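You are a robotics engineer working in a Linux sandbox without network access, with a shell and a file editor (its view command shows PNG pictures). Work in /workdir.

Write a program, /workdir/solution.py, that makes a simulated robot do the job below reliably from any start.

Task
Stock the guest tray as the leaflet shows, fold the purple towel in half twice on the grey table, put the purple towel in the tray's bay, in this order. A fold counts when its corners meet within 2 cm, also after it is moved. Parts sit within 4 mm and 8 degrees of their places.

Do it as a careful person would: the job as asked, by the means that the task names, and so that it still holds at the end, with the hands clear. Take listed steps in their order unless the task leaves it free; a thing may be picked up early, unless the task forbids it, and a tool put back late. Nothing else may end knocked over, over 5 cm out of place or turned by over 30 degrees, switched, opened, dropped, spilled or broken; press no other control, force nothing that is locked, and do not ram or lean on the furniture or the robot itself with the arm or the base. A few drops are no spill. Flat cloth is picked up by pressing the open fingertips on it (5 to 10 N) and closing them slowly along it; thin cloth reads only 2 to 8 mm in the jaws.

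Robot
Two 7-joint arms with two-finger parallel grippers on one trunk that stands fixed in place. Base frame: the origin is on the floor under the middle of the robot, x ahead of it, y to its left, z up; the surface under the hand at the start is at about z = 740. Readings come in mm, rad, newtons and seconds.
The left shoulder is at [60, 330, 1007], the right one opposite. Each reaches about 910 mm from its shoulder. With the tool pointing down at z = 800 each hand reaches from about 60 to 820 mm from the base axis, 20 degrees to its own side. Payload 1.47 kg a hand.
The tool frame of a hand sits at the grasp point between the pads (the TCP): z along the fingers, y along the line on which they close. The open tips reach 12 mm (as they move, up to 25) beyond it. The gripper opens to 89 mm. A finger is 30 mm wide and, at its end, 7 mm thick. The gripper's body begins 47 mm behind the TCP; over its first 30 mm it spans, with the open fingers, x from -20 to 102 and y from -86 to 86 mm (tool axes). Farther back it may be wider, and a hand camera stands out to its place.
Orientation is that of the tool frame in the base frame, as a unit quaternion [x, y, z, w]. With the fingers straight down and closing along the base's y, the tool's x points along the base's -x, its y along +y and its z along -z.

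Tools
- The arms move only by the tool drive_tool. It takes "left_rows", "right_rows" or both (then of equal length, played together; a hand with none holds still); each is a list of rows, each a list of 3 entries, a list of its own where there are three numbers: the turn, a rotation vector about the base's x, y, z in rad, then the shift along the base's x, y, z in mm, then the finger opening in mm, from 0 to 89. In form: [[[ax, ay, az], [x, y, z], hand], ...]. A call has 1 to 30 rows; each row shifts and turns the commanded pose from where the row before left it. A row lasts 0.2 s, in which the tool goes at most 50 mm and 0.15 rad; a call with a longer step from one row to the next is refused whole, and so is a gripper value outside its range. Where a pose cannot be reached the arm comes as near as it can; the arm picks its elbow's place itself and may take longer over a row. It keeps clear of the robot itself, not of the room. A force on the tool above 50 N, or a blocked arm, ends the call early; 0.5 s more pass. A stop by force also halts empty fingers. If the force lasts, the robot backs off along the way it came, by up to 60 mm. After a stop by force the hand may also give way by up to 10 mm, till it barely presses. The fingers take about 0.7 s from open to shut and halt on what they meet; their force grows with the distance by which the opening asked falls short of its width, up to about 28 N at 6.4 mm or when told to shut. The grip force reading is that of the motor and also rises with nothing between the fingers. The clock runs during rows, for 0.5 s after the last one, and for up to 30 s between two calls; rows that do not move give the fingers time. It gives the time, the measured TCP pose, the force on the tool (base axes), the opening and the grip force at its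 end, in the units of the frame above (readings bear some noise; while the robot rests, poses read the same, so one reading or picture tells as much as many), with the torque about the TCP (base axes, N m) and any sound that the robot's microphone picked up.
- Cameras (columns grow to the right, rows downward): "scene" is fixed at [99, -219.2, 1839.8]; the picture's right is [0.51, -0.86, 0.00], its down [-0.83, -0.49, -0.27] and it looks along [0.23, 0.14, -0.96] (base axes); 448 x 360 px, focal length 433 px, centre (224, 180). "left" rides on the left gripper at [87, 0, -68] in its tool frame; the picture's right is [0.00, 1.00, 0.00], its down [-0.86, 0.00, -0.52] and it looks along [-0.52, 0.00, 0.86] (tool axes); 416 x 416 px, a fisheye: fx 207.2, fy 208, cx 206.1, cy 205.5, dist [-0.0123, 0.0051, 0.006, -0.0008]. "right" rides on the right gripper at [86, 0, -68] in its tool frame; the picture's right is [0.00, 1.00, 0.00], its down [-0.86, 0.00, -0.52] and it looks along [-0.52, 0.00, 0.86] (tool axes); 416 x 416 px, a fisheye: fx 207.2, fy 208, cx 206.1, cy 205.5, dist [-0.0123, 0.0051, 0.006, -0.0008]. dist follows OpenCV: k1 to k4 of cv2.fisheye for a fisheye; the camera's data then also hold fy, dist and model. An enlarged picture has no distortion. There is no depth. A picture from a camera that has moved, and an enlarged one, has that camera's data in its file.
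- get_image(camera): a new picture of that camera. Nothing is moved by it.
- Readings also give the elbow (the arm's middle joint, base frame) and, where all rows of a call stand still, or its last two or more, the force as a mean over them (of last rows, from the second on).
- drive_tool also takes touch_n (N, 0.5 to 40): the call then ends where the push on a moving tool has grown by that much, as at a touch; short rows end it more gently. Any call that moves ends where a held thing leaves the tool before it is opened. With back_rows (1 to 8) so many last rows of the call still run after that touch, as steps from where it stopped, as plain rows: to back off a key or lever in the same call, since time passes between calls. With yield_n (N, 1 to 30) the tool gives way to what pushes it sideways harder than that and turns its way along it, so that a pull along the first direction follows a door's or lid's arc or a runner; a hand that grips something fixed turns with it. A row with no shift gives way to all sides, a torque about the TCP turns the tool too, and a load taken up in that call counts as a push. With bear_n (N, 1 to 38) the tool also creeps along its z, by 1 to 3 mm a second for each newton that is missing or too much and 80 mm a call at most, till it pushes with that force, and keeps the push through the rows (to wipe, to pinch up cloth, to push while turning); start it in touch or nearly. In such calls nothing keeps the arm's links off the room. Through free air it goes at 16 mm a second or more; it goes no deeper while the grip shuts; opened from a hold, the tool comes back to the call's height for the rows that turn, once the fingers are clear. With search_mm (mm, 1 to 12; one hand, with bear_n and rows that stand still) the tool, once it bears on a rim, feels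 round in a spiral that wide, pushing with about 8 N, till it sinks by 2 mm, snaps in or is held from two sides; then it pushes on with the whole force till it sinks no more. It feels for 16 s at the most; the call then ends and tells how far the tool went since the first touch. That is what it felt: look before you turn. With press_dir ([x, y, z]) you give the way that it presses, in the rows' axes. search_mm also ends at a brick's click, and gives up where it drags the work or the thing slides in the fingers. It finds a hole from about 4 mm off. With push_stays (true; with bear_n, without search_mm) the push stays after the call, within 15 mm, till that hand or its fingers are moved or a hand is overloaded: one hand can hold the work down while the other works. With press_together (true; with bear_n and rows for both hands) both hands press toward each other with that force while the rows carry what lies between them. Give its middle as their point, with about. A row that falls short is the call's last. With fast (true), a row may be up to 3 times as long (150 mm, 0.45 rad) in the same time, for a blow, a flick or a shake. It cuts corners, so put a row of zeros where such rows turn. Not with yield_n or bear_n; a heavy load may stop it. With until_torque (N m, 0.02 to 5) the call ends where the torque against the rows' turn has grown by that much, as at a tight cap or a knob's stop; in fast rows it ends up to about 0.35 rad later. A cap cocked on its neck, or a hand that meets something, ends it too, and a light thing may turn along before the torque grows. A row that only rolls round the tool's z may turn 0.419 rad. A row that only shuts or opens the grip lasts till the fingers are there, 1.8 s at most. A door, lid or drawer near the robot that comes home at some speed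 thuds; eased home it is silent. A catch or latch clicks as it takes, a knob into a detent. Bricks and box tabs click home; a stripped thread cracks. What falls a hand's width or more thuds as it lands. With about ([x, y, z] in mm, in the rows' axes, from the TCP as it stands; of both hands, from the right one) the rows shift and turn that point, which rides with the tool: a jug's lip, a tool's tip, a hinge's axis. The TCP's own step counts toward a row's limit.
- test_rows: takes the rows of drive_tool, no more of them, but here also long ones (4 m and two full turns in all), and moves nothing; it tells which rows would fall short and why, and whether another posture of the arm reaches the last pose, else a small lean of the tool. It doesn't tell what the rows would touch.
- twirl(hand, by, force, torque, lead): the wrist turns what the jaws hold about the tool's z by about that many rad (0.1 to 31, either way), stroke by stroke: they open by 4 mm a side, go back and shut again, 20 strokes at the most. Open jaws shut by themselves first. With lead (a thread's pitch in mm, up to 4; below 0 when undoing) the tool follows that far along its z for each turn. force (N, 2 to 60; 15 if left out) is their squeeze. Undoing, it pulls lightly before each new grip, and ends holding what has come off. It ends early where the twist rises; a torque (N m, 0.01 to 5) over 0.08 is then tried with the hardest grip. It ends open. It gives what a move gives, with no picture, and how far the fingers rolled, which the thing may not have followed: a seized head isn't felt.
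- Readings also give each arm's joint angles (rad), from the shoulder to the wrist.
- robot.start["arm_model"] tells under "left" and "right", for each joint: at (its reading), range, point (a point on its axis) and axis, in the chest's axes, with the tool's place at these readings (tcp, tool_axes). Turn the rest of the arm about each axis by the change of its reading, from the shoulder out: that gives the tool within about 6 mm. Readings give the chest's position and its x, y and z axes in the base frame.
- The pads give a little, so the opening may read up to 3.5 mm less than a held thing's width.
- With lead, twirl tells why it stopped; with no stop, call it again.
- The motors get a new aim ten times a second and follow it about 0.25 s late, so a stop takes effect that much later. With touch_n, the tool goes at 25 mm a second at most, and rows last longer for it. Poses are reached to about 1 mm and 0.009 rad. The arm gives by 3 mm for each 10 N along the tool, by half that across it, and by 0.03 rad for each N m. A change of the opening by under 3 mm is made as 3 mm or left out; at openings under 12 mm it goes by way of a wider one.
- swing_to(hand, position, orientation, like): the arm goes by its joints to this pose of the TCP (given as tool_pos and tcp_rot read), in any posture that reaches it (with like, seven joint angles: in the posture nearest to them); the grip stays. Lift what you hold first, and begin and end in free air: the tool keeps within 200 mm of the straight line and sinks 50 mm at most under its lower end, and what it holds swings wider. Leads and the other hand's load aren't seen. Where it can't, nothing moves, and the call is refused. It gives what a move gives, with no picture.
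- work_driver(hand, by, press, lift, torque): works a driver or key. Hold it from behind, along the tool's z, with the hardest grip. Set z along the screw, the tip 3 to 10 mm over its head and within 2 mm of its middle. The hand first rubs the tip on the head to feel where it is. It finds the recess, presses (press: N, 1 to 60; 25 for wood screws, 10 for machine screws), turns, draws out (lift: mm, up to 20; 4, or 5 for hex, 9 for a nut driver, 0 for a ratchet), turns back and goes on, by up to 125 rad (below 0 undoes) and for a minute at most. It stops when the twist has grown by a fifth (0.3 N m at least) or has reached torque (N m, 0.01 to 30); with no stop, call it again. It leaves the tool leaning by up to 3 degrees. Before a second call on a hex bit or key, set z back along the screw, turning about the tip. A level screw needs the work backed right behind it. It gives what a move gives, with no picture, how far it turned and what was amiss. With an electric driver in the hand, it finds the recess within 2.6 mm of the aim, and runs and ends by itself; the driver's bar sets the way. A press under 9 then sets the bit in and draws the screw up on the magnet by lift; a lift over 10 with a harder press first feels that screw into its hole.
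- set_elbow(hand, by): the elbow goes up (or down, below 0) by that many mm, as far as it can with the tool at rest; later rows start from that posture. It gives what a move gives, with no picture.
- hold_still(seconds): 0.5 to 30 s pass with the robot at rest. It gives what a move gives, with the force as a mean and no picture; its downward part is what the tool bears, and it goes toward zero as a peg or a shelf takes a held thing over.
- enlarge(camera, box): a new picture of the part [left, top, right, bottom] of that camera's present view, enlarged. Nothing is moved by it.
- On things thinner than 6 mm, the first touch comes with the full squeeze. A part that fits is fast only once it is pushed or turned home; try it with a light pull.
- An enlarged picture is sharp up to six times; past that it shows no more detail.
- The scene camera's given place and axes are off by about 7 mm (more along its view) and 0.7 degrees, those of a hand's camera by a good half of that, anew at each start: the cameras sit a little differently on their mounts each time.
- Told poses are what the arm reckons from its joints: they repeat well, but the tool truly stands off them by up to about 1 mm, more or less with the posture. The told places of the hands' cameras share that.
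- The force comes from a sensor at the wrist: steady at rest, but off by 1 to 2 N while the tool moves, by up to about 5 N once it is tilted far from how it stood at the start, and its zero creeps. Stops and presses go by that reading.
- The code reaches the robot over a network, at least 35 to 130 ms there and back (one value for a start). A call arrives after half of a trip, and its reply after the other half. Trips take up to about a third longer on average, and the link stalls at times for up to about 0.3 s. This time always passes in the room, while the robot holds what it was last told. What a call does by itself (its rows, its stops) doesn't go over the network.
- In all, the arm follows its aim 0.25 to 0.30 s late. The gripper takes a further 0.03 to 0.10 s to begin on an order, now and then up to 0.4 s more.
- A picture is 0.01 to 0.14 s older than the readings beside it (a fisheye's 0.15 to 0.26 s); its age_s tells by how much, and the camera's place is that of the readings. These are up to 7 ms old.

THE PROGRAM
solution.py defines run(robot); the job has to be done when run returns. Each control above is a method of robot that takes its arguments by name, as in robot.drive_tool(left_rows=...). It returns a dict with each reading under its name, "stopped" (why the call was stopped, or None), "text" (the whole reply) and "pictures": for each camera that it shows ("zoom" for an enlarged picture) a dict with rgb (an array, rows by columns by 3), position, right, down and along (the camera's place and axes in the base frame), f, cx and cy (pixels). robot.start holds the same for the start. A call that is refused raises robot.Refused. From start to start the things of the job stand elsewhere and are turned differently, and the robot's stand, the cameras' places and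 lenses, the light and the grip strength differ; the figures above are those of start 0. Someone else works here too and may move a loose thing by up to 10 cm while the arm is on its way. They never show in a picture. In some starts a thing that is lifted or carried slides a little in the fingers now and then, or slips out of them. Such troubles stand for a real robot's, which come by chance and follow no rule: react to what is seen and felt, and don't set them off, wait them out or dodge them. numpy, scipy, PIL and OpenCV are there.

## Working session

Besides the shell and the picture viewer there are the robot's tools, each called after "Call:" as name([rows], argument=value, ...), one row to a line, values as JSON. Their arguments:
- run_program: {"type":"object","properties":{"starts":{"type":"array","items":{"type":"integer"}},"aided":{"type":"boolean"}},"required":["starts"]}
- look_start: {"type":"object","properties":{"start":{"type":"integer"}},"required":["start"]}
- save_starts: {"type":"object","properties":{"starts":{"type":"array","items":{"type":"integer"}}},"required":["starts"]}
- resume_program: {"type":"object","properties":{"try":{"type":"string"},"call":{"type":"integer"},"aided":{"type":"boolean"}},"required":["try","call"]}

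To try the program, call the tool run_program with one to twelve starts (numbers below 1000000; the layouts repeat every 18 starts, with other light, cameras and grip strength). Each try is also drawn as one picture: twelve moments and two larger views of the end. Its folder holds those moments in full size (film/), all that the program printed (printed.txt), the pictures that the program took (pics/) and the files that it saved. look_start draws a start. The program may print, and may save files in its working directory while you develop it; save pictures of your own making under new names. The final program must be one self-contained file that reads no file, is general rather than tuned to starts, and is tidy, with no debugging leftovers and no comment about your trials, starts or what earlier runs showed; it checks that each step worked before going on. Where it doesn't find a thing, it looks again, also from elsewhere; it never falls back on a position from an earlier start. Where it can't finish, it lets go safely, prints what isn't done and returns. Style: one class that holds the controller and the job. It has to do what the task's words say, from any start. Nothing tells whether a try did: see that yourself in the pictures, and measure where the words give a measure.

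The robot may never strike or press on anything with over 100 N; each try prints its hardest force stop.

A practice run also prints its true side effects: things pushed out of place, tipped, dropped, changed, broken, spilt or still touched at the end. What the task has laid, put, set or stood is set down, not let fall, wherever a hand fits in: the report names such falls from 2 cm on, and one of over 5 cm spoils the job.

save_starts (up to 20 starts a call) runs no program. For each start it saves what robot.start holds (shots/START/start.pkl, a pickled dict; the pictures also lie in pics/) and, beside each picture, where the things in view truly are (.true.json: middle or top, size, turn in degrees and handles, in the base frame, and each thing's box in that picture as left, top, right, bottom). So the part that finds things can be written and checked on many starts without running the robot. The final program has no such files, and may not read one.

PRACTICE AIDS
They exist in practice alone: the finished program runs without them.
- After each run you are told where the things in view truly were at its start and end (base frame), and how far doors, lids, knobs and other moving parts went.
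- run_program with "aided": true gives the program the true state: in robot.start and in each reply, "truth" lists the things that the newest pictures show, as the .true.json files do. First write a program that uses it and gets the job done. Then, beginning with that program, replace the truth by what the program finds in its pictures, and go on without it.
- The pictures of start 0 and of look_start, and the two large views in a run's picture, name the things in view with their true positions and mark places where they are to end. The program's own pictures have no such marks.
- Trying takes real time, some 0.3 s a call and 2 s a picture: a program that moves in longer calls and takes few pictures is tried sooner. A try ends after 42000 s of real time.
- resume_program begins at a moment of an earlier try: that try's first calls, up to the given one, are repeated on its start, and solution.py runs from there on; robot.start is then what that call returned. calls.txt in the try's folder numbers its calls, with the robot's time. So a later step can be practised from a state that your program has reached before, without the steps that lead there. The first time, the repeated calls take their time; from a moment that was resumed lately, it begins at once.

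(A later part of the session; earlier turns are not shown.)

```bash
cd /workdir && cat dev/debug.py && cat mk.py b1.py sm.py build.sh lg.sh
```

```text
# ---- dev only
import pickle, time, traceback, builtins
def log(*a):
    with open('out.txt','a') as f: builtins.print(*a,file=f)
np.set_printoptions(precision=1,suppress=True,linewidth=200)
NAMES={'dish':'white soap dish','rack':'bamboo soap rack','soap':'orange guest soap','mug':'blue tooth mug','green':'green guest bottle','pink':'pink guest bottle','yellow':'yellow guest bottle','tray':'bamboo guest tray','board':'toiletries board','towel':'purple towel','leaflet':'guest tray leaflet'}
def fk(m,q):
    P=np.array(m['point'],float); A=np.array(m['axis'],float)
    for i in range(7):
        r=turn(A[i]*(q[i]-m['at'][i])); P[i+1:]=(P[i+1:]-P[i])@r.T+P[i]; A[i+1:]=A[i+1:]@r.T
    return P,A
class Spy:
    elbow=wrist=0
    def __init__(s,robot): s.r=robot; s.start=robot.start; s.Refused=robot.Refused; s.calls=0; s.truth={}; s.pics=0
    def __getattr__(s,k):
        def call(**a):
            s.calls+=1; r=getattr(s.r,k)(**a); s.last=r
            if k in('get_image','enlarge'):
                T=r.get('truth') or []; T=T['things'] if isinstance(T,dict) else T
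                s.truth={t['name']:t for t in T} if k=='get_image' and a['camera']=='scene' else {**s.truth,**{t['name']:t for t in T}}
            if 'left_joint angles' in r and 'arm_model' in s.start:
                P,A=fk(s.start['arm_model']['left'],r['left_joint angles']); e=max((P[3]+150*A[3])[1],0); w=(P[5]+120*A[5])[1]
                s.elbow=max(s.elbow,e); s.wrist=max(s.wrist,w)
            if r.get('stopped'): log('      stop:',r['stopped'][:70])
            if k=='test_rows' and 'every row' not in r['text']: log('      test:',r['text'][:150])
            if 'sound' in r and r['sound']: log('      sound:',r['sound'])
            return r
        return call
class Debug(GuestTrayJob):
    depth=0
    def look(s,hand,*a,**k):
        v=super().look(hand,*a,**k); r=s.robot
        pickle.dump(dict(n=r.pics,hand=hand,picture=next(iter(r.last['pictures'].values())),tool=v.tool,width=s.width(hand),correction=v.camera.correction.copy(),grey=v.camera.grey,
                         things={n:t.pose for n,t in s.things.items()},truth=dict(r.truth),clock=s.reading['clock']),open('views.pkl','ab'))
        r.pics+=1; return v
    def note(s,t):
        super().note(t); s.tell(t)
    def tell(s,t):
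        T=s.robot.truth.get(NAMES.get(t.name)); e=''
        if T and t.name=='towel': e='size %s '%t.size+('err %s'%(t.corners-T['own_corners'])[:,:2].round().astype(int).tolist() if t.size[0]>260 else 'c0 err %s '%(t.corners[0]-T['own_corners'][0])[:2]+s.stack())
        elif T and t.name=='leaflet': e='err %s'%(t.pose[:2,3]-T['centre'][:2]+[96.5,0])
        elif T: e='err %s tilt %.0f/%s yaw %.1f'%((t.pose[:3,3]-T['centre'])[:3 if t.name in PARTS else 2],np.degrees(np.arccos(min(1,t.pose[2,2]))),T['tilt'],(np.degrees(heading(t.pose[:3,0]))-T['yaw']+90)%180-90 if t.name not in ROUND else 0)
        log('    pic%d %s %s yaw %.0f r%.2f'%(s.robot.pics-1,t.name,t.pose[:3,3],np.degrees(heading(t.pose[:3,0])),t.rating),e)
        pickle.dump(dict(n=s.robot.pics-1,name=t.name,pose=t.pose),open('notes.pkl','ab'))
    def stack(s):
        T=s.robot.truth.get('purple towel')
        if not T: return ''
        c=np.array(T['own_corners']); m=np.array(T['centre']); g=m-c.mean(0); sp=np.linalg.norm((c[:,None]-c[None])[...,:2],axis=2).max()
        an=heading(g)+np.arctan2(61,86) if sp<100 else heading(c[0]-c[1])-np.pi/2; L=(c-c[0])@turn(UP*an)
        if sp>100: return 'HALF left %s right %s top %d'%((L[3]-L[0]).round(),(L[2]-L[1]).round(),T['top_z']-740)
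        out=' '.join('%3d,%3d,%2d'%(*L[i,:2],c[i,2]-740) for i in(0,3,2,1))+' top %d SPREAD %.0f at %s %.0fdeg'%(T['top_z']-740,sp,c[0,:2],np.degrees(an))
        tr=s.things['tray'].pose
        if abs(inward(tr,m)[:2]).max()<140: out+=' BAY mid %s c0 %s turn %.0f'%(inward(tr,m).round(),inward(tr,c[0]).round(),np.degrees(wrap(an-heading(tr[:3,0])-np.pi/2)))
        return out
    def check_hold(s,hands,n):
        log('    hold',[(s.width(h),s.reading[h+'_grip_force'],round(s.pose(h)[2,3])) for h in hands]); super().check_hold(hands,n)
    def peek(s,tag,h='right'):
        if not CFG.get('watch'): return
        s.look(h); T=s.robot.truth['purple towel']; tr=s.things['towel'].pose; t=inward(tr,backed(s.pose(h),-25)[:3,3]); c=inward(tr,T['own_corners'])[[0,3,2,1]]
        log('    PEEK %-7s w%4.1f tips %4d%4d%4d |'%(tag,s.width(h),*t),' |'.join('%4d%4d%4d'%tuple(x.round()) for x in c),'| mid',inward(tr,T['centre']).round(),'top %d'%(T['top_z']-740))
    def pinch(s,grips,*a):
        super().pinch(grips,*a)
        if a[-1]>1: s.peek('pinched')
    def release(s,sides,*a):
        if len(sides)==1 and s.load is None: s.peek('turned')
        w=len(sides)==1 and s.load is None; super().release(sides,*a)
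        if w: s.peek('free')
    def final(s):
        s.travel('right',s.station(*np.clip(s.things['tray'].pose[:2,3],(340,-520),(480,0)),0,935),89); s.look('right'); log('FINAL',s.stack())
    def smooth(s,h,side):
        s.look(h); log('LAID ',s.stack()); super().smooth(h,side); s.look(h); log('PATTED',s.stack())
    def quick(s):
        T=s.robot.start['truth']; T={t['name']:t for t in (T['things'] if isinstance(T,dict) else T)}
        s.swing("right", pointing_down((400, -380, 1000), 0)); s.swing("left", pointing_down((400, 290, 1000), -np.pi / 2)); s.note(find_walls([s.look("left")]))
        views=s.survey(); T.update(s.robot.truth)
        for h in HANDS: calibrate_on_fingers(views[h])
        for n in('tray','board'): s.things[n]=make_thing(n,frame([*T[NAMES[n]]['centre'][:2],TABLE],turn(UP*np.radians(T[NAMES[n]]['yaw']))))
        s.things['leaflet']=make_thing('leaflet',frame(np.r_[T[NAMES['leaflet']]['centre'][:2],TABLE]-[96.5,0,0])); s.brink=T['grey table']['top'][0]-415
        fit([s.things['tray']],views['right'],[],(3,2,1.5,1),LEVEL_DOUBT,camera=s.cameras['right'])
        s.note(find_towel(views['left']+views['right'],6)); s.fold_towel(); s.carry_towel(); s.final()
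    def stock_tray(s):
        if not CFG.get('towel'): super().stock_tray()
    def lower(s,goal,entry,direct):
        if direct and CFG.get('offset') and s.load.name in('dish',*ROUND) and s.load.name not in CFG: CFG[s.load.name]=1; goal=shifted(goal,goal[:3,1]*CFG['offset'])
        return super().lower(goal,entry,direct)
    def feel(s,h):
        p=s.pose(h); super().feel(h); log('    FEEL',(s.pose(h)-p)[:3,3],s.reading['stopped'],s.reading['text'][:300].replace('\n',' '))
    def lay(s,h,path):
        if not CFG.get('watch'): return super().lay(h,path)
        bay=len(path)>3; tr=s.things['tray'].pose if bay else s.things['towel'].pose@frame(rotation=turn(UP*np.pi/2))
        for p in [None]*(not bay)+path:
            if p is not None: s.drive({h:[p]},step=20)
            s.look(h); T=s.robot.truth['purple towel']; t=inward(tr,backed(s.pose(h),-25)[:3,3]); c=inward(tr,T['own_corners'])[[0,3,2,1]]
            log('    lay' if bay else '    lift','w%.0f tips %4d%4d%4d |'%(s.width(h),*t),' |'.join('%4d%4d%4d'%tuple(x.round()) for x in c),'| mid',inward(tr,T['centre']).round())
    def inspect(s):
        if CFG.get('towel'): s.seated=set(PARTS); return s.look_around('right',s.things['tray'].pose[:3,3])
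        v=super().inspect()
        for n in('soap',*ROUND):
            t=refit_expected(n,s.seat(n),v,s.others(n),[np.eye(4)]); log('    inspect',n,'r%.2f'%t.rating,misfit(n,t.pose,s.seat(n))*[1,1,57.3])
        return v
    def prepare(s):
        super().prepare()
        for n in('tray','board'): s.tell(s.things[n])
        for h in HANDS: log('   cam',h,s.cameras[h].correction[:3,3],1e3*Rotation.from_matrix(s.cameras[h].correction[:3,:3]).as_rotvec())
    def plan(s,*a):
        p=super().plan(*a)
        if p: log('   plan',p.name,p.hand,'direct' if p.direct else p.goal[:3,3],'cost %.1f w%.0f/%.0f'%(p.cost,p.width,p.slack),'lean/swivel',np.array([[np.linalg.norm(posture(p.hand,q)[0]),posture(p.hand,q)[1]] for q in(p.take,p.put)]).ravel())
        return p
    def set_grip(s,h,o):
        super().set_grip(h,o); log('    grip %.0f -> %.1f %.0fN'%(o,s.width(h),s.reading[h+'_grip_force']),s.pose(h)[:3,3],'F',s.reading[h+'_ft_force'])
    def measure_load(s,*a):
        old=s.load.hold; super().measure_load(*a)
        log('    hold change',(s.load.hold-old)[:3,3],np.degrees(turn_between(old,s.load.hold)))
    def drive(s,paths,*a,**k):
        r=super().drive(paths,*a,**k)
        if 'touch_n' in k or k.get('step')==10:
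            for h,p in paths.items(): log('    ','touch' if 'touch_n' in k else 'servo',r,(s.pose(h)-p[-1])[:3,3],1e3*turn_between(p[-1],s.pose(h)),'F',s.reading[h+'_ft_force'])
        return r
    def check(s,h,n):
        super().check(h,n); log('    misfit',misfit(n,s.things[n].pose,s.seat(n))*[1,1,57.3],n in s.seated)
def traced(name):
    f=getattr(Debug,name)
    def g(s,*a,**k):
        log('%s%s %s [t%.0f c%d cpu%.0f]'%(' '*s.depth,name,' '.join(str(x) for x in a if isinstance(x,(str,bool,int))),s.reading['clock'],s.robot.calls,time.process_time())); s.depth+=1
        try: return f(s,*a,**k)
        except Exception as e:
            if not hasattr(e,'told'): e.told=1; log('  !! TROUBLE',repr(e)[:200])
            raise
        finally: s.depth-=1
    setattr(Debug,name,g)
for name in 'prepare stock pick put search let_go swing feel fold_towel stow_towel arrange_towel inspect fold_near fold_left carry_towel pinch release look_at_towel'.split():
    if hasattr(Debug,name): traced(name)
CFG={}
_tm=towel_misfit
def towel_misfit(*a):
    r=_tm(*a); log('    stretch %.0f'%r); return r
def run(robot):
    if 'state' not in CFG: CFG.update(CFGS.get(round(float(robot.start['pictures']['scene']['position'][0]+robot.start['pictures']['scene']['position'][1]),1),{}))
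    CARRY.update(CFG.get('carry',{})); FOLD.update(CFG.get('fold',{})); log('CFG',{k:v for k,v in CFG.items() if k!='state'})
    job=Debug(Spy(robot))
    try:
        if 'state' in CFG:
            import base64; S=pickle.loads(base64.b64decode(CFG['state'])); job.things={n:make_thing(n,p) for n,p in S['things'].items()}; job.brink=S['brink']
            for h in HANDS: job.cameras[h].correction,job.cameras[h].grey=S[h]
            job.seats={n:inverse(S['things']['tray'])@S['things'][n] for n in PARTS}; job.seated=set(PARTS)
            for name in CFG['steps']: getattr(job,name)()
        elif CFG.get('towel'): job.quick()
        else: job.work()
    except Exception: log(traceback.format_exc()); builtins.print('CRASH')
    log('END t%.0f calls %d pics %d cpu %.0f'%(job.reading['clock'],job.robot.calls,job.robot.pics,time.process_time()),'left bulges %.0f %.0f'%(job.robot.elbow,job.robot.wrist))
import pickle,subprocess
def mk(cfgs={},default={}):
    D={}
    for n,c in cfgs.items():
        p=pickle.load(open('/workdir/shots/%d/start.pkl'%n,'rb'))['pictures']['scene']['position']; k=round(float(p[0]+p[1]),1); assert k not in D; D[k]=c
    open('/workdir/dev/cfg.py','w').write('CFGS=%r\nCFG.update(%r)\n'%(D,default))
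    subprocess.run(['/workdir/build.sh','dev/debug.py','dev/cfg.py']); print(list(cfgs))

def res(run,before,steps,**cfg):
    """dev build that goes on from the last call before a traced step of an earlier try"""
    import re,base64
    L=open('/workdir/runs/%s/out.txt'%run).read().split('\n'); i=[k for k,l in enumerate(L) if l.strip().startswith(before)][0]
    call=int(re.search(r' c(\d+) ',L[i]).group(1)); n=[int(re.search(r'pic(\d+)',l).group(1)) for l in L[:i] if re.search(r'pic\d',l)][-1]
    f=open('/workdir/runs/%s/views.pkl'%run,'rb'); D=[pickle.load(f) for _ in range(n+2)]
    S=dict(things=D[-1]['things'],brink=230 if D[-1]['things']['leaflet'][0,3]<640 else 280,**{d['hand']:(d['correction'],d['grey']) for d in D})
    cfg=dict(cfg,steps=steps,towel=1,state=base64.b64encode(pickle.dumps(S,2)).decode())
    open('/workdir/dev/cfg.py','w').write('CFGS={}\nCFG.update(%r)\n'%cfg)
    subprocess.run(['/workdir/build.sh','dev/debug.py','dev/cfg.py'],stdout=subprocess.DEVNULL); print('call',call)
from mk import mk
W=((-152,-10,140,.55),(-152,-10,82,.55),(-118,-20,72,.45),(-88,-32,55,.3),(-63,-45,35,.2),(-47,-54,23,.15))
W2=((-152,-10,135,.55),(-152,-10,77,.55),(-118,-20,68,.45),(-88,-32,52,.3),(-63,-45,35,.2),(-45,-54,23,.15),(-61,-54,23,.15))
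P2=((-48,-55),(-48,-15))
V=[dict(reach=64,lean=.25),dict(reach=64,lean=.33),dict(reach=70,lean=.25,way=W2,pats=P2),dict(reach=70,lean=.33,way=W2,pats=P2)]
S=[0,3,8,10, 11,1,2,12, 13,14,17,35]
order=[0,1,2,3, 3,0,1,2, 0,1,2,3]
mk({s:dict(towel=1,watch=1,carry=V[k]) for s,k in zip(S,order)})
import sys,re,glob,numpy as np
def c(s): return re.sub(r'\s+',' ',re.sub(r', *',',',s)).strip()
for d in sorted(glob.glob('/workdir/runs/%s_start*'%sys.argv[1]),key=lambda d:open(d+'/out.txt').readline()):
    L=open(d+'/out.txt').read().split('\n'); cfg=re.sub(r"'way': \(\(.*?\)\)|'pats': \(\(.*?\)\)|'(towel|watch)': 1|[' {}]|CFG|carry:",'',L[0]).strip(',')
    st=lambda l:c(re.search(r'(  0,  0,.*) top (\d+) SPREAD (\d+)',l).expand(r'\1 t\2 S\3'))[4:]
    f2=[l for l in L if 'SPREAD' in l and 'BAY' not in l and ' pic' in l]; out='%3s %s | F2 %s'%(d.split('start')[1],cfg.replace('carry:',''),st(f2[0]) if f2 else '-')
    lay=[l for l in L if ' lay ' in l]
    if lay:
        n=np.array(re.findall(r'-?\d+',lay[0].split('mid')[0])[1:],float).reshape(5,3); out+=' | hang %s'%','.join('%.0f'%x for x in np.linalg.norm(n[1:]-n[0],axis=1))
    for k in('LAID','PATTED','FINAL'):
        l=[l for l in L if l.startswith(k)]
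        if l and 'SPREAD' in l[0] and (k!='FINAL' or not any(x.startswith('PATTED') for x in L)): out+=' | %s %s'%(k[0],st(l[0]))
    b=[l for l in L if 'BAY' in l]
    if b: out+=' '+c(b[-1].split('BAY')[1]).replace('.','').replace('[ ','[')
    out+=''.join(' !!'+l.strip()[22:80] for l in L if 'TROUBLE' in l)
    print(out)
#!/bin/bash
# build.sh [extra files]: joins the sources (and dev extras) into solution.py
cd /workdir; cat src/[a-f]_*.py "$@" > solution.py; python3 -m py_compile solution.py && wc -l solution.py
#!/bin/bash
# lg.sh run start from to : compact log
tail -n +14 runs/$1_start$2/out.txt | grep -vE "servo|grip 89|changed by as muc" | cut -c1-${5:-130} | sed -e 's/  */ /g' -e 's/ cpu[0-9]*//' -e 's/\[ /[/g' | sed -n "$3,$4p"
```

```bash
cd /workdir && cat src/f_job.py | sed -n 1,330p
```

```text
# --------------------------------------------------------------------------------------------- job

class GuestTrayJob:
    """Controls the robot and does the job. A step that goes wrong raises RuntimeError."""

    def __init__(self, robot):
        self.robot = robot
        self.reading = dict(robot.start)
        self.openings = dict.fromkeys(HANDS, 89.0)
        self.cameras = {hand: SimpleNamespace(correction=np.eye(4), grey=None, lens=None) for hand in HANDS}
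        self.things = {}
        self.seats = {}
        self.seated = set()
        self.brink = None
        self.load = None
        self.troubles = (RuntimeError, robot.Refused)

    def work(self):
        steps = [("look over the table", self.prepare), ("stock the tray", self.stock_tray),
                 ("fold the towel", self.fold_towel), ("put the towel in the bay", self.stow_towel)]
        try:
            while steps:
                steps[0][1]()
                steps.pop(0)
        except self.troubles as trouble:
            print(f"Not done: {', '.join(name for name, _ in steps)} ({trouble}).")
        for hand in HANDS:
            try:
                self.let_go(hand)
                self.park(hand)
            except self.troubles as trouble:
                print(f"The {hand} hand is not parked ({trouble}).")

    # ------------------------------------------------------------------------------------- moving

    def pose(self, hand):
        return frame(self.reading[hand + "_tool_pos"], Rotation.from_quat(self.reading[hand + "_tcp_rot"]).as_matrix())

    def width(self, hand):
        return self.reading[hand + "_gripper_width"]

    def is_at(self, hand, pose, slack=4):
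        now = self.pose(hand)
        return np.linalg.norm((now - pose)[:3, 3]) < slack and np.linalg.norm(turn_between(now, pose)) < slack / 80

    def is_tucked(self):
        """Whether the left elbow leans inward, away from the wall beside it."""
        arm = turn(UP * bearing("left", self.pose("left")[:3, 3]))
        return (self.reading["left_elbow"] - SHOULDERS["left"]) @ arm[:, 1] < -45

    def rows(self, paths, opening=None, step=45, swing=0.14):
        """Rows that lead the tools together through their lists of poses."""
        rows, last = {hand: [] for hand in paths}, {hand: self.pose(hand) for hand in paths}
        for index, poses in enumerate(zip(*paths.values())):
            moves = [(turn_between(last[hand], pose), (pose - last[hand])[:3, 3]) for hand, pose in zip(paths, poses)]
            count = 1 + int((np.linalg.norm(moves, axis=2) / [swing, step]).max())
            for hand, pose, move in zip(paths, poses, moves):
                grip = self.openings[hand] if opening is None else opening[index] if np.ndim(opening) else opening
                rows[hand] += [[*(np.array(move) / count).tolist(), float(grip)]] * count
                last[hand] = pose
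        return rows

    def drive(self, paths, opening=None, step=45, awaited="as much as was asked", **options):
        """Play paths; tells whether an awaited stop, such as a touch, ended them."""
        rows = self.rows(paths, opening, step)
        for first in range(0, len(next(iter(rows.values()))), 30):
            chunks = {hand: each[first:first + 30] for hand, each in rows.items()}
            self.reading = self.robot.drive_tool(**{hand + "_rows": each for hand, each in chunks.items()}, **options)
            self.openings.update({hand: each[-1][2] for hand, each in chunks.items()})
            if self.reading["stopped"]:
                if awaited in self.reading["stopped"]:
                    return True
                raise RuntimeError(self.reading["stopped"])
        return False

    def set_grip(self, hand, opening):
        self.drive({hand: [self.pose(hand)] * 2}, opening)

    def swing(self, hand, pose):
        """Go to a pose in free air by the joints, into the arm's handiest posture."""
        side, tuck = (1, 0.8) if hand == "left" else (-1, 0.4)
        like = np.array([-side * bearing(hand, pose[:3, 3]) - tuck, -0.4, tuck, 2.3, 0.15, 1.2,
                         side * posture(hand, pose)[1]])
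        self.reading = self.robot.swing_to(hand=hand, position=pose[:3, 3].tolist(), like=like.tolist(),
                                           orientation=Rotation.from_matrix(pose[:3, :3]).as_quat().tolist())
        if self.reading["stopped"]:
            raise RuntimeError(self.reading["stopped"])

    def travel(self, hand, end, opening=None):
        """Go to a pose, passing over everything unless it is close by."""
        load = self.load if self.load and self.load.hand == hand else None
        if hand == "left" and not self.is_tucked():
            self.drive({hand: [shifted(raised(self.pose(hand), load), UP * 30)]}, opening)
            self.swing(hand, self.pose(hand))
        path = [end] if self.is_at(hand, end, 25) else route(hand, self.pose(hand), end, load)
        self.drive({hand: path[:-1] + [shifted(end, UP * 6), end, end]}, opening)
        if not self.is_at(hand, end):
            self.drive({hand: [raised(self.pose(hand), load)]})
            self.swing(hand, shifted(raised(end, load), UP * 50))
            self.drive({hand: [end, end]})
        if not self.is_at(hand, end):
            raise RuntimeError(f"the {hand} arm falls short")

    def station(self, x, y, angle, z):
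        """A pose above the table, with room left between the arm and the wall."""
        limit = self.things["walls"].pose[1, 3] - 130 if "walls" in self.things else 300
        return pointing_down((x, min(y, limit), z), np.radians(angle))

    def park(self, hand):
        pose = self.station(*PARKING[hand], 1040)
        if not self.is_at(hand, pose, 30):
            self.travel(hand, pose, 89)

    def use(self, hand):
        """Get the other hand out of this one's way."""
        self.park(HANDS[hand == "left"])

    def let_go(self, hand):
        """Set down what a hand still holds, open it and lift it clear."""
        if self.openings[hand] < self.width(hand) - 2:
            pose = self.pose(hand)
            self.drive({hand: [shifted(pose, UP * min(0, TABLE + 27 - pose[2, 3]))]}, step=3, touch_n=3)
            self.set_grip(hand, min(89, self.width(hand) + 12))
        if self.load and self.load.hand == hand:
            name, below, self.load = self.load.name, self.pose(hand) @ self.load.hold, None
            if name in PARTS:
                self.things[name].pose = levelled(name, below, self.others(name))
        self.drive({hand: [raised(self.pose(hand))]}, step=25)

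    def can_do(self, plan, poses):
        """Whether the arm reaches some poses in turn and keeps off the leaflet, the walls and the other hand."""
        path, last = [], self.pose(plan.hand)
        for pose in poses:
            path, last = path + route(plan.hand, last, pose, plan), pose
        points = np.concatenate([np.r_[outward(pose, gripper_points(50)), forearm_points(pose)] for pose in path])
        rows = self.rows({plan.hand: path}, step=999, swing=9)[plan.hand]
        other = self.pose(HANDS[plan.hand == "left"])
        return (gaps(points, [self.things["leaflet"], self.things["walls"]]).min() > 0
                and np.linalg.norm((points - other[:3, 3])[:, :2], axis=1).min() > 70
                and "every row is in reach" in self.robot.test_rows(**{plan.hand + "_rows": rows})["text"])

    # ------------------------------------------------------------------------------------ looking

    def look(self, hand, thing=None, margin=15):
        """A wide view from a hand, or one enlarged round a thing."""
        camera, tool = self.cameras[hand], self.pose(hand)
        if thing is None:
            reply = self.robot.get_image(camera=hand)
        else:
            pixels = project(SimpleNamespace(**{**vars(camera.lens), "tool": tool}),
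                             outward(thing.pose, box_corners(thing.shape.half + [margin, margin, 0])))
            half = np.clip(np.ptp(pixels, axis=0).max() / 2, 36, 150)
            middle = np.clip((pixels.min(0) + pixels.max(0)) / 2, half, len(camera.lens.room) - half)
            reply = self.robot.enlarge(camera=hand, box=[int(edge) for edge in (*(middle - half), *(middle + half))])
        view = make_view(next(iter(reply["pictures"].values())), camera, tool, self.width(hand))
        camera.lens = camera.lens or view
        if self.load and self.load.name == "bundle":
            view.room *= cv2.dilate(colour_map(view, "towel"), np.ones((9, 9))) < 0.5
        return view

    def others(self, name):
        return [thing for thing in self.things.values() if thing.name != name]

    def note(self, thing):
        """Take note of where a thing is; what sits in the tray goes with it, or is struck off if it has left."""
        if thing.name == "tray" and self.seated:
            move = thing.pose @ inverse(self.things["tray"].pose)
            for name in self.seated:
                self.things[name].pose = move @ self.things[name].pose
        if thing.name in self.seated and (misfit(thing.name, thing.pose, self.seat(thing.name)) > PLAY[thing.name]).any():
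            self.seated.remove(thing.name)
        self.things[thing.name] = thing

    def survey(self):
        """Wide views of the whole table, by hand."""
        views = {hand: [] for hand in HANDS}
        for hand in HANDS:
            self.travel(hand, self.station(*SURVEY[hand][0], 935), 89)
        for stations in zip(*SURVEY.values()):
            ends = [self.station(*station, 935) for station in stations]
            self.drive({hand: glide(hand, self.pose(hand), end, 3) + [end] for hand, end in zip(HANDS, ends)}, 89)
            for hand in HANDS:
                views[hand].append(self.look(hand))
        return views

    def look_around(self, hand, place, close=()):
        """Wide views of a place from three sides, and enlarged ones of some things."""
        offset = place[:2] - SHOULDERS[hand][:2]
        x, y = SHOULDERS[hand][:2] + unit(offset) * np.clip(np.linalg.norm(offset), 300, 600)
        views = []
        for swivel in np.array([80, 0, -80]) * (1 if posture(hand, self.pose(hand))[1] > 0 else -1):
            pose = self.station(min(x, 500), y, np.degrees(heading(offset)) + swivel, 950)
            self.travel(hand, raised(pose, self.load), None if self.load else 89)
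            views += [self.look(hand, thing) for thing in (None, *close)]
        return views

    def search(self, name, hand):
        """Find a thing again: round where it was, and if that leaves doubt all over the table."""
        pose, others = self.things[name].pose, self.others(name)
        hints = [pose, self.seat(name)] if name in self.seats else [pose]
        self.use(hand)
        thing = find(name, self.look_around(hand, pose[:3, 3]), (pose[:2, 3], 170), others, hints)
        if thing.rating < PLAIN and not self.load:
            thing = best_of([thing, find(name, sum(self.survey().values(), []), TABLE_ZONE, others, hints)])
        if thing.rating < SURE:
            raise RuntimeError(f"the {name} is not to be seen")
        self.note(thing)

    def prepare(self):
        """Bring the arms into a handy posture, true the cameras and find everything."""
        self.swing("right", pointing_down((400, -380, 1000), 0))
        self.swing("left", pointing_down((400, 290, 1000), -np.pi / 2))
        self.note(find_walls([self.look("left")]))
        views = self.survey()
        for hand in HANDS:
            calibrate_on_fingers(views[hand])
        everywhere = views["left"] + views["right"]
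        self.note(find_walls(views["left"]))
        for name in ("tray", *ROUND, "soap", "dish", "rack", "board"):
            hand, zone = ("right", TRAY_ZONE) if name == "tray" else ("left", PARTS_ZONE)
            thing = find(name, views[hand], zone, self.others(name))
            if thing.rating < SURE:
                thing = best_of([thing, find(name, everywhere, TABLE_ZONE, self.others(name))])
            self.note(thing)
            if thing.rating < SURE:
                self.search(name, hand)
            if name == "tray":
                self.note(find_leaflet(everywhere, self.things["tray"]))
        for hand, names in (("right", ["tray"]), ("left", [*ROUND, "soap", "rack"])):
            fit([self.things[name] for name in names], views[hand], list(self.things.values()), (2, 1.5, 1),
                LEVEL_DOUBT if hand == "right" else FREE_DOUBT, camera=self.cameras[hand])
        self.brink = find_brink(everywhere)
        self.seats = find_seats(self.things["tray"], views["right"])
        self.note(find_towel(everywhere, 6) or make_thing("towel", frame([*TABLE_ZONE[0], TABLE])))
        for name in PARTS:
            thing = refit_resting(name, self.things[name].pose, views["left"], self.others(name))
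            if thing.rating > SURE:
                self.note(thing)

    # ----------------------------------------------------------------------------------- stocking

    def stock_tray(self):
        for _ in range(3):
            for name in PARTS:
                self.stock(name)
            self.inspect()
            if self.seated == set(PARTS):
                return
        raise RuntimeError(f"out of place: {', '.join(set(PARTS) - self.seated)}")

    def stock(self, name):
        """Bring a part into its seat, by way of a free spot where the right hand can't do it at once."""
        last, hand = "it does not sit right", "right"
        for _ in range(10):
            if name in self.seated:
                return
            moving = name
            try:
                plan = self.plan(name, True) or self.plan_room(name)
                hand, moving = plan.hand, plan.name
                if self.pick(plan):
                    if not (plan.direct and self.put(True)):
                        self.put(False)
                    self.check(hand, moving)
            except self.troubles as trouble:
                last = trouble
                self.let_go(hand)
                self.search(moving, hand)
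        if name not in self.seated:
            raise RuntimeError(f"the {name} is not in its place: {last}")

    def inspect(self):
        """Look at the stocked tray from three sides, strike off what has left its seat and give the views."""
        self.use("right")
        views = self.look_around("right", self.things["tray"].pose[:3, 3], [self.things["soap"]])
        tray = refit("tray", self.things["tray"].pose, views, self.others("tray"))
        if tray.rating > SURE:
            self.note(tray)
        for name in ("soap", *ROUND):
            thing = refit_expected(name, self.seat(name), views, self.others(name), [np.eye(4)])
            if thing.rating < SURE or (misfit(name, thing.pose, self.seat(name)) > 1.4 * PLAY[name]).any():
                self.search(name, "right")
        return views

    def seat(self, name):
        return self.things["tray"].pose @ self.seats[name]

    def plan(self, name, to_seat, shunned=()):
        """The best way to take a part and to set it down in its seat or at a free spot, or None."""
        others, shunned = self.others(name), [*shunned, (self.things[name].pose, 50)]
        takes = [take for hand in HANDS for take in takings(hand, self.things[name], others)[:10]]
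        plans = [plan for take in takes if to_seat and take.hand == "right"
                 for plan in placings(take, self.seat(name), others, True)[:2]]
        for spot in free_spots(name, others, shunned) or [None]:
            if spot is not None:
                plans += [plan for take in takes for plan in placings(take, spot, others, False)[:1]]
            for plan in sorted(plans, key=lambda plan: plan.cost)[:20]:
                self.use(plan.hand)
                if self.can_do(plan, [plan.take, plan.put]):
                    plan.shunned = shunned
                    return plan
            plans = []
        return None

    def plan_room(self, name):
        """A plan to move away a loose part that keeps the hands from another."""
        thing = self.things[name]
        apart = {other: np.linalg.norm((self.things[other].pose - thing.pose)[:2, 3])
                 for other in set(PARTS) - self.seated - {name}}
        for other in sorted(apart, key=apart.get):
            plan = apart[other] < 140 and self.plan(other, False, [(thing.pose, 150)])
            if plan:
                return plan
        raise RuntimeError("no way to take it")

    def pick(self, plan):
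        """Take a part after a close look; tells whether it still lay as the plan supposed."""
        hand, name = plan.hand, plan.name
        self.travel(hand, shifted(backed(plan.take, 20), UP * 40), plan.width + plan.slack)
        before = self.things[name]
        thing = refit_resting(name, before.pose, [self.look(hand, before)], self.others(name))
        if thing.rating < SURE:
            raise RuntimeError(f"the {name} is gone")
        self.note(thing)
        take = nearest_turn(name, thing.pose, before.pose) @ inverse(plan.hold)
        if (misfit(name, thing.pose, before.pose) > (6, 6, 0.14)).any():
            return False
        self.drive({hand: [shifted(backed(take, 20), UP * 20)]})
```

```bash
cd /workdir && cat src/f_job.py | sed -n 330,620p
```

```text
        self.drive({hand: [shifted(backed(take, 20), UP * 20)]})
        if self.drive({hand: [backed(take, 20), take]}, step=4, touch_n=5) and not self.is_at(hand, take):
            raise RuntimeError(f"the fingers met something at the {name}")
        self.set_grip(hand, plan.width - 10)
        if abs(self.width(hand) - plan.width + 1) > 4:
            raise RuntimeError(f"the {name} is not between the fingers")
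        self.load, self.seated = plan, self.seated - {name}
        self.drive({hand: [shifted(self.pose(hand), UP * 25)]}, step=12)
        return True

    def measure_load(self, with_tray):
        """See how the held part sits in the fingers and, from the same place, where the tray is."""
        load, tool = self.load, self.pose(self.load.hand)
        guess = make_thing(load.name, tool @ load.hold)
        views = [self.look(load.hand, guess, 25)]
        slides = [tool @ frame(UP * down, turn([0, pitch, 0])) @ inverse(tool)
                  for down, pitch in ((0, 0), (7, 0), (3, 0.2), (3, -0.2))]
        thing = refit_expected(load.name, guess.pose, views, self.others(load.name), slides,
                               doubt=(5, 0.6, 5, 0.02, 0.2, 0.02), axes=tool[:3, :3])
        if thing.rating < SURE:
            raise RuntimeError(f"the {load.name} does not show in the hand")
        self.note(thing)
        load.hold = inverse(tool) @ thing.pose
        if with_tray:
            self.measure_tray(load.hand, "deck", views)

    def measure_tray(self, hand, outline, views):
        """See from here where the tray is; if that is in doubt, look from elsewhere too."""
        here, views = self.pose(hand), views + [self.look(hand)]
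        seen = refit(outline, self.things["tray"].pose, views, self.others("tray"))
        if seen.rating < 0.5:
            self.search("tray", hand)
            self.travel(hand, here)
            seen = refit(outline, self.things["tray"].pose, views, self.others("tray"))
        if seen.rating > SURE:
            self.note(SimpleNamespace(**{**vars(self.things["tray"]), "pose": seen.pose, "rating": seen.rating}))

    def put(self, direct):
        """Lower the held part into its seat, or else at a free spot; tells whether it went down."""
        load, name, hand = self.load, self.load.name, self.load.hand
        entry = 18 if direct and name in ("rack", *ROUND) else 6
        for _ in range(6):
            load.take, others = self.pose(hand), self.others(name)
            places = [self.seat(name)] if direct else free_spots(name, others, load.shunned)
            plan = next((plan for place in places for plan in placings(load, place, others, direct)[:6]
                         if self.can_do(plan, [plan.put])), None)
            if not plan:
                break
            self.travel(hand, shifted(plan.put, UP * (entry + 14)))
            self.measure_load(direct)
            goal = nearest_turn(name, self.seat(name) if direct else plan.goal, self.things[name].pose)
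            sideways, _, angle = misfit(name, self.things[name].pose, goal)
            if sideways < 5 and angle < 0.12 and self.lower(goal, entry, direct):
                return True
        if not direct:
            raise RuntimeError(f"no room to set the {name} down")
        return False

    def lower(self, goal, entry, direct):
        """Line the held part up over a goal, lower it until it touches and let go if it is down."""
        load, hand = self.load, self.load.hand
        put = goal @ inverse(load.hold)
        tips = outward(put, gripper_points(round(load.width)))[:, 2].min()
        drop = max(0, TABLE + TIP_FLOOR.get(load.name, 0) * direct - tips)
        above = shifted(put, UP * (entry + 5))
        for _ in range(2):
            if not self.is_at(hand, above, 0.8):
                self.drive({hand: [above, above]}, step=10)
        below = shifted(put, UP * (drop or -2 - 4 * (not direct)))
        limit = put[2, 3] + drop + (3 if direct and load.name == "dish" else 7)
        self.drive({hand: [below]}, step=1.5, touch_n=3.5)
        if direct and load.name in ("dish", *ROUND):
            if self.pose(hand)[2, 3] > limit:
                self.drive({hand: [shifted(below, -UP * 2)]}, step=1, touch_n=9)
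            if self.pose(hand)[2, 3] > limit:
                self.feel(hand)
        if self.pose(hand)[2, 3] > limit:
            self.drive({hand: [above]}, step=10)
            return False
        self.set_grip(hand, load.width + load.slack / 2)
        self.load, self.things[load.name].pose = None, goal
        self.seated |= {load.name} if direct else set()
        self.drive({hand: [backed(self.pose(hand), 20), shifted(backed(self.pose(hand), 20), UP * 40)]}, step=15)
        return True

    def feel(self, hand):
        """Feel round for the hole on whose rim the held part bears."""
        self.reading = self.robot.drive_tool(**{hand + "_rows": self.rows({hand: [self.pose(hand)] * 2})[hand]},
                                             bear_n=8, search_mm=3, press_dir=[0, 0, -1])

    def check(self, hand, name):
        """Look at a part that was set down, and at the tray if it is to sit there."""
        self.set_grip(hand, 89)
        views = [self.look(hand, self.things[name], 25)]
        if name in self.seated:
            self.measure_tray(hand, "deck", views)
        pose = self.things[name].pose
        tilts = [pose @ frame(UP * 4, turn(lean)) @ inverse(pose)
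                 for lean in ([0, 0, 0], [0.2, 0, 0], [-0.2, 0, 0], [0, 0.15, 0], [0, -0.15, 0])]
        thing = refit_expected(name, pose, views, self.others(name), tilts)
        if thing.rating < SURE:
            raise RuntimeError(f"the {name} is not where it was set down")
        self.note(thing)

    # -------------------------------------------------------------------------------------- towel

    def look_at_towel(self):
        """Find the towel from both sides, and tell how many times it is folded."""
        for _ in range(3):
            pose = self.things["towel"].pose
            x, y = np.clip(pose[:2, 3], (340, -250), (500, 200))
            for hand, side in sorted(zip(HANDS, (1, -1)), key=lambda pair: pair[1] * (self.pose(pair[0])[1, 3] - y)):
                self.travel(hand, self.station(x, y + 105 * side, 90 * side, 935), 89)
            views = [self.look(hand) for hand in HANDS]
            towel = find_towel(views, 5) or find_towel(sum(self.survey().values(), []), 5)
            if not towel:
                raise RuntimeError("the towel is not to be seen")
            shares = towel.size / (2 * SHAPES["towel"].half[:2])
            folds = int((shares < 0.75).sum())
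            self.note(find_towel(views, 5 + 4 * folds) or towel)
            if np.linalg.norm((towel.pose - pose)[:2, 3]) < 40:
                break
        return folds

    def fold_towel(self):
        last = "it does not lie right"
        for attempt in range(8):
            try:
                folds = self.look_at_towel()
                if folds == 2:
                    return
                if folds == 1:
                    self.fold_left()
                elif attempt > 2 or not self.arrange_towel():
                    self.fold_near()
            except self.troubles as trouble:
                last = trouble
                for hand in HANDS:
                    self.let_go(hand)
        raise RuntimeError(f"the towel is not folded: {last}")

    def arrange_towel(self):
        """Slide the flat towel to where there is room to fold it; tells whether that was needed."""
        towel, others = self.things["towel"], self.others("towel")
        spot = towel_spot(towel, others, self.brink)
        if spot is None:
            return False
        way = inward(towel.pose, spot[:3, 3])[:2]
        lead = way / max(15, np.abs(way).max()) * (towel.size / 2 - 60)
        point, move = outward(towel.pose, [*lead, 9 + fingertip(50)]), spot @ inverse(towel.pose)
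        options = [(hand, pointing_down(point, yaw)) for hand in HANDS for yaw in np.arange(4) * np.pi / 2]
        hand, start = min(options, key=lambda option: sum(
            strain(option[0], pose) + crowding(pose, 50, others) for pose in (option[1], move @ option[1])))
        self.use(hand)
        self.travel(hand, start, 50)
        self.drive({hand: [start] * 4 + [move @ start] * 2}, step=8, bear_n=4)
        self.drive({hand: [shifted(self.pose(hand), UP * 40)]}, step=20)
        towel.pose = spot
        return True

    def fingertip_place(self, hand, direction):
        """Where the fingertip is that is foremost along a direction."""
        pose, width = self.pose(hand), self.width(hand)
        return outward(pose, [0, np.sign(pose[:3, 1] @ direction) * width / 2, fingertip(width)])

    def pinch(self, grips, direction, reach, lean, layers):
        """Press on the towel at some reach inside an edge, and sweep that edge up into the jaws.

        grips gives for each hand its place and its camera's side.
        """
        opening = (reach + 10) / np.cos(lean)
        height = max(THICKNESS[layers], 6 + opening * np.sin(lean))
        openings = [opening] * 7 + [*np.arange(opening - 3.4, 5 + 3 * layers, -3.4)]
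        paths = {hand: [pinching(at_height(place, height), direction, side, lean, each) for each in openings]
                 for hand, (place, side) in grips.items()}
        for hand, path in paths.items():
            self.travel(hand, shifted(path[0], UP * 50), opening)
        self.drive({hand: path[:2] for hand, path in paths.items()}, step=20)
        views = [self.look(hand) for hand in grips]
        if towel_misfit(self.things["towel"], views, THICKNESS[layers] + 5) > 40 + 60 * len(views):
            raise RuntimeError("the towel has moved")
        self.drive({hand: path + path[-1:] * 2 for hand, path in paths.items()}, openings + [0, 0], bear_n=CARRY['bear'] if layers == 4 else 7)
        self.check_hold(grips, layers)

    def check_hold(self, hands, layers):
        if min(self.width(hand) for hand in hands) < 2.2 * layers:
            raise RuntimeError("the towel is not between the fingers")

    def release(self, sides, direction, lean, opening, floor):
        """Open the jaws backward from their foremost fingers, above a floor, and lift them off the towel."""
        paths = {}
        openings = np.arange(opening, max(self.width(hand) for hand in sides) + 3, -3.4)[::-1]
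        for hand, side in sides.items():
            tip = self.fingertip_place(hand, direction)
            paths[hand] = [pinching([*tip[:2], max(tip[2], TABLE + floor + (each + 7) * np.sin(lean))],
                                    direction, side, lean, each) for each in openings]
        if self.drive(paths, openings, awaited="left the tool"):
            self.drive({hand: path[-1:] * 3 for hand, path in paths.items()}, opening, step=15)
        self.load = None
        self.drive({hand: [shifted(self.pose(hand), UP * 90)] for hand in sides}, step=25)

    def turn_over(self, ends, direction, leans, rise):
        """Lead the pinched edge in an arc to where each hand's end and camera's side are given."""
        paths = {}
        for hand, (end, side) in ends.items():
            start = backed(self.pose(hand), -fingertip(0))[:3, 3]
            paths[hand] = [pinching(start + (end - start) * (1 - np.cos(angle)) / 2 + UP * rise * np.sin(angle),
                                    direction, side, np.interp(angle, (0, np.pi), leans))
                           for angle in np.linspace(0, np.pi, 11)[1:]]
        self.drive(paths, step=30)

    def fold_near(self):
        """Lay the far edge on the near one, with both hands."""
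        towel = self.things["towel"]
        near_left, near_right, far_right, far_left = towel.corners
        ahead, left = towel.pose[:3, 0], towel.pose[:3, 1]
        self.pinch({"left": (far_left - 25 * left - 35 * ahead, -1),
                    "right": (far_right + 25 * left - 35 * ahead, 1)}, -ahead, 35, 0, 1)
        self.turn_over({"left": (at_height(near_left - 15 * left + 43 * ahead, 17), -1),
                        "right": (at_height(near_right + 35 * left + 43 * ahead, 17), 1)}, -ahead, (0, -0.1), 95)
        self.check_hold(HANDS, 1)
        self.release({"left": 1, "right": -1}, ahead, 0.1, 47, 7)
        towel.pose = shifted(towel.pose, -ahead * towel.size[0] / 4)

    def fold_left(self):
        """Lay the right edge on the left one."""
        towel = self.things["towel"]
        near_left, near_right, far_right, far_left = towel.corners
        ahead, left = towel.pose[:3, 0], towel.pose[:3, 1]
        width = (near_left + far_left - near_right - far_right) @ left / 2
        edge = outward(towel.pose, [inward(towel.pose, towel.corners)[:2, 0].mean() + FOLD["s"], -width / 2, 0])
        self.use("right")
        self.pinch({"right": (edge + FOLD["reach"] * left, -1)}, left, FOLD["reach"], FOLD["lean"], 2)
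        self.turn_over({"right": (at_height(edge + (width - FOLD["short"]) * left + FOLD["ahead"] * ahead, FOLD["height"]), -1)}, left, (FOLD["lean"], -FOLD["back"]), FOLD["rise"])
        self.check_hold(["right"], 2)
        self.release({"right": 1}, -left, FOLD["back"], FOLD["open"], FOLD["floor"])
        towel.pose = shifted(towel.pose, left * width / 4)

    def stow_towel(self):
        last = "it does not lie in the bay"
        for _ in range(3):
            try:
                self.carry_towel()
            except self.troubles as trouble:
                last = trouble
                self.let_go("right")
            towel = find_towel(self.inspect(), 22)
            off = np.abs(inward(self.things["tray"].pose, towel.pose[:3, 3]) - BAY)[:2] if towel else np.inf
            if np.all(off < (45, 55)):
                self.note(towel)
                return self.stock_tray() if self.seated != set(PARTS) else None
            if np.all(off < 110):
                break
            self.fold_towel()
        raise RuntimeError(f"the towel is not stowed: {last}")

    def carry_towel(self):
        """Take the folded towel by its spine, near the corners, and draw it into the bay over the outer wall."""
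        towel, hand, reach, lean = self.things["towel"], "right", CARRY["reach"], CARRY["lean"]
        left, place = towel.pose[:3, 1], outward(towel.pose, [*((CARRY["s"], reach) - towel.size / 2), 0])
        bundle = SimpleNamespace(name="bundle", hand=hand, hold=frame(UP * 90))
        self.use(hand)

        def poses(side):
            return [pinching(at_height(place, 30), left, side, lean), *laying(self.things["tray"], side)]
        sides = sorted((-1, 1), key=lambda side: sum(strain(hand, pose) for pose in poses(side)))
        side = next((side for side in sides if self.can_do(bundle, [*poses(side)[:2], poses(side)[-1]])), sides[0])
        self.pinch({hand: (place, side)}, left, reach, lean, 4)
        self.load = bundle
        self.drive({hand: [shifted(self.pose(hand), left * out + UP * up) for out, up in LIFTING]}, step=20)
        self.travel(hand, raised(laying(self.things["tray"], side)[0], bundle))
        self.check_hold([hand], 4)
        self.measure_tray(hand, "tray", [])
        self.lay(hand, laying(self.things["tray"], side))
        self.release({hand: side}, unit(np.cross(self.pose(hand)[:3, 0], UP)) * side, CARRY["last"], CARRY["open"], 8)
        self.smooth(hand, side)

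    def smooth(self, hand, side):
        """Press flat the ridge that the pinch has left in the towel."""
        tray = self.things["tray"].pose
        for place in CARRY["pats"]:
            tool = pinching(outward(tray, [*place, CARRY["low"]]), -tray[:3, 0], side, 0, 20)
            self.drive({hand: [shifted(tool, UP * 50)]}, 20)
            self.drive({hand: [tool] * 3 + [shifted(tool, UP * 50)]}, step=8)

    def lay(self, hand, path):
        self.drive({hand: path}, step=20)


def run(robot):
    GuestTrayJob(robot).work()
```

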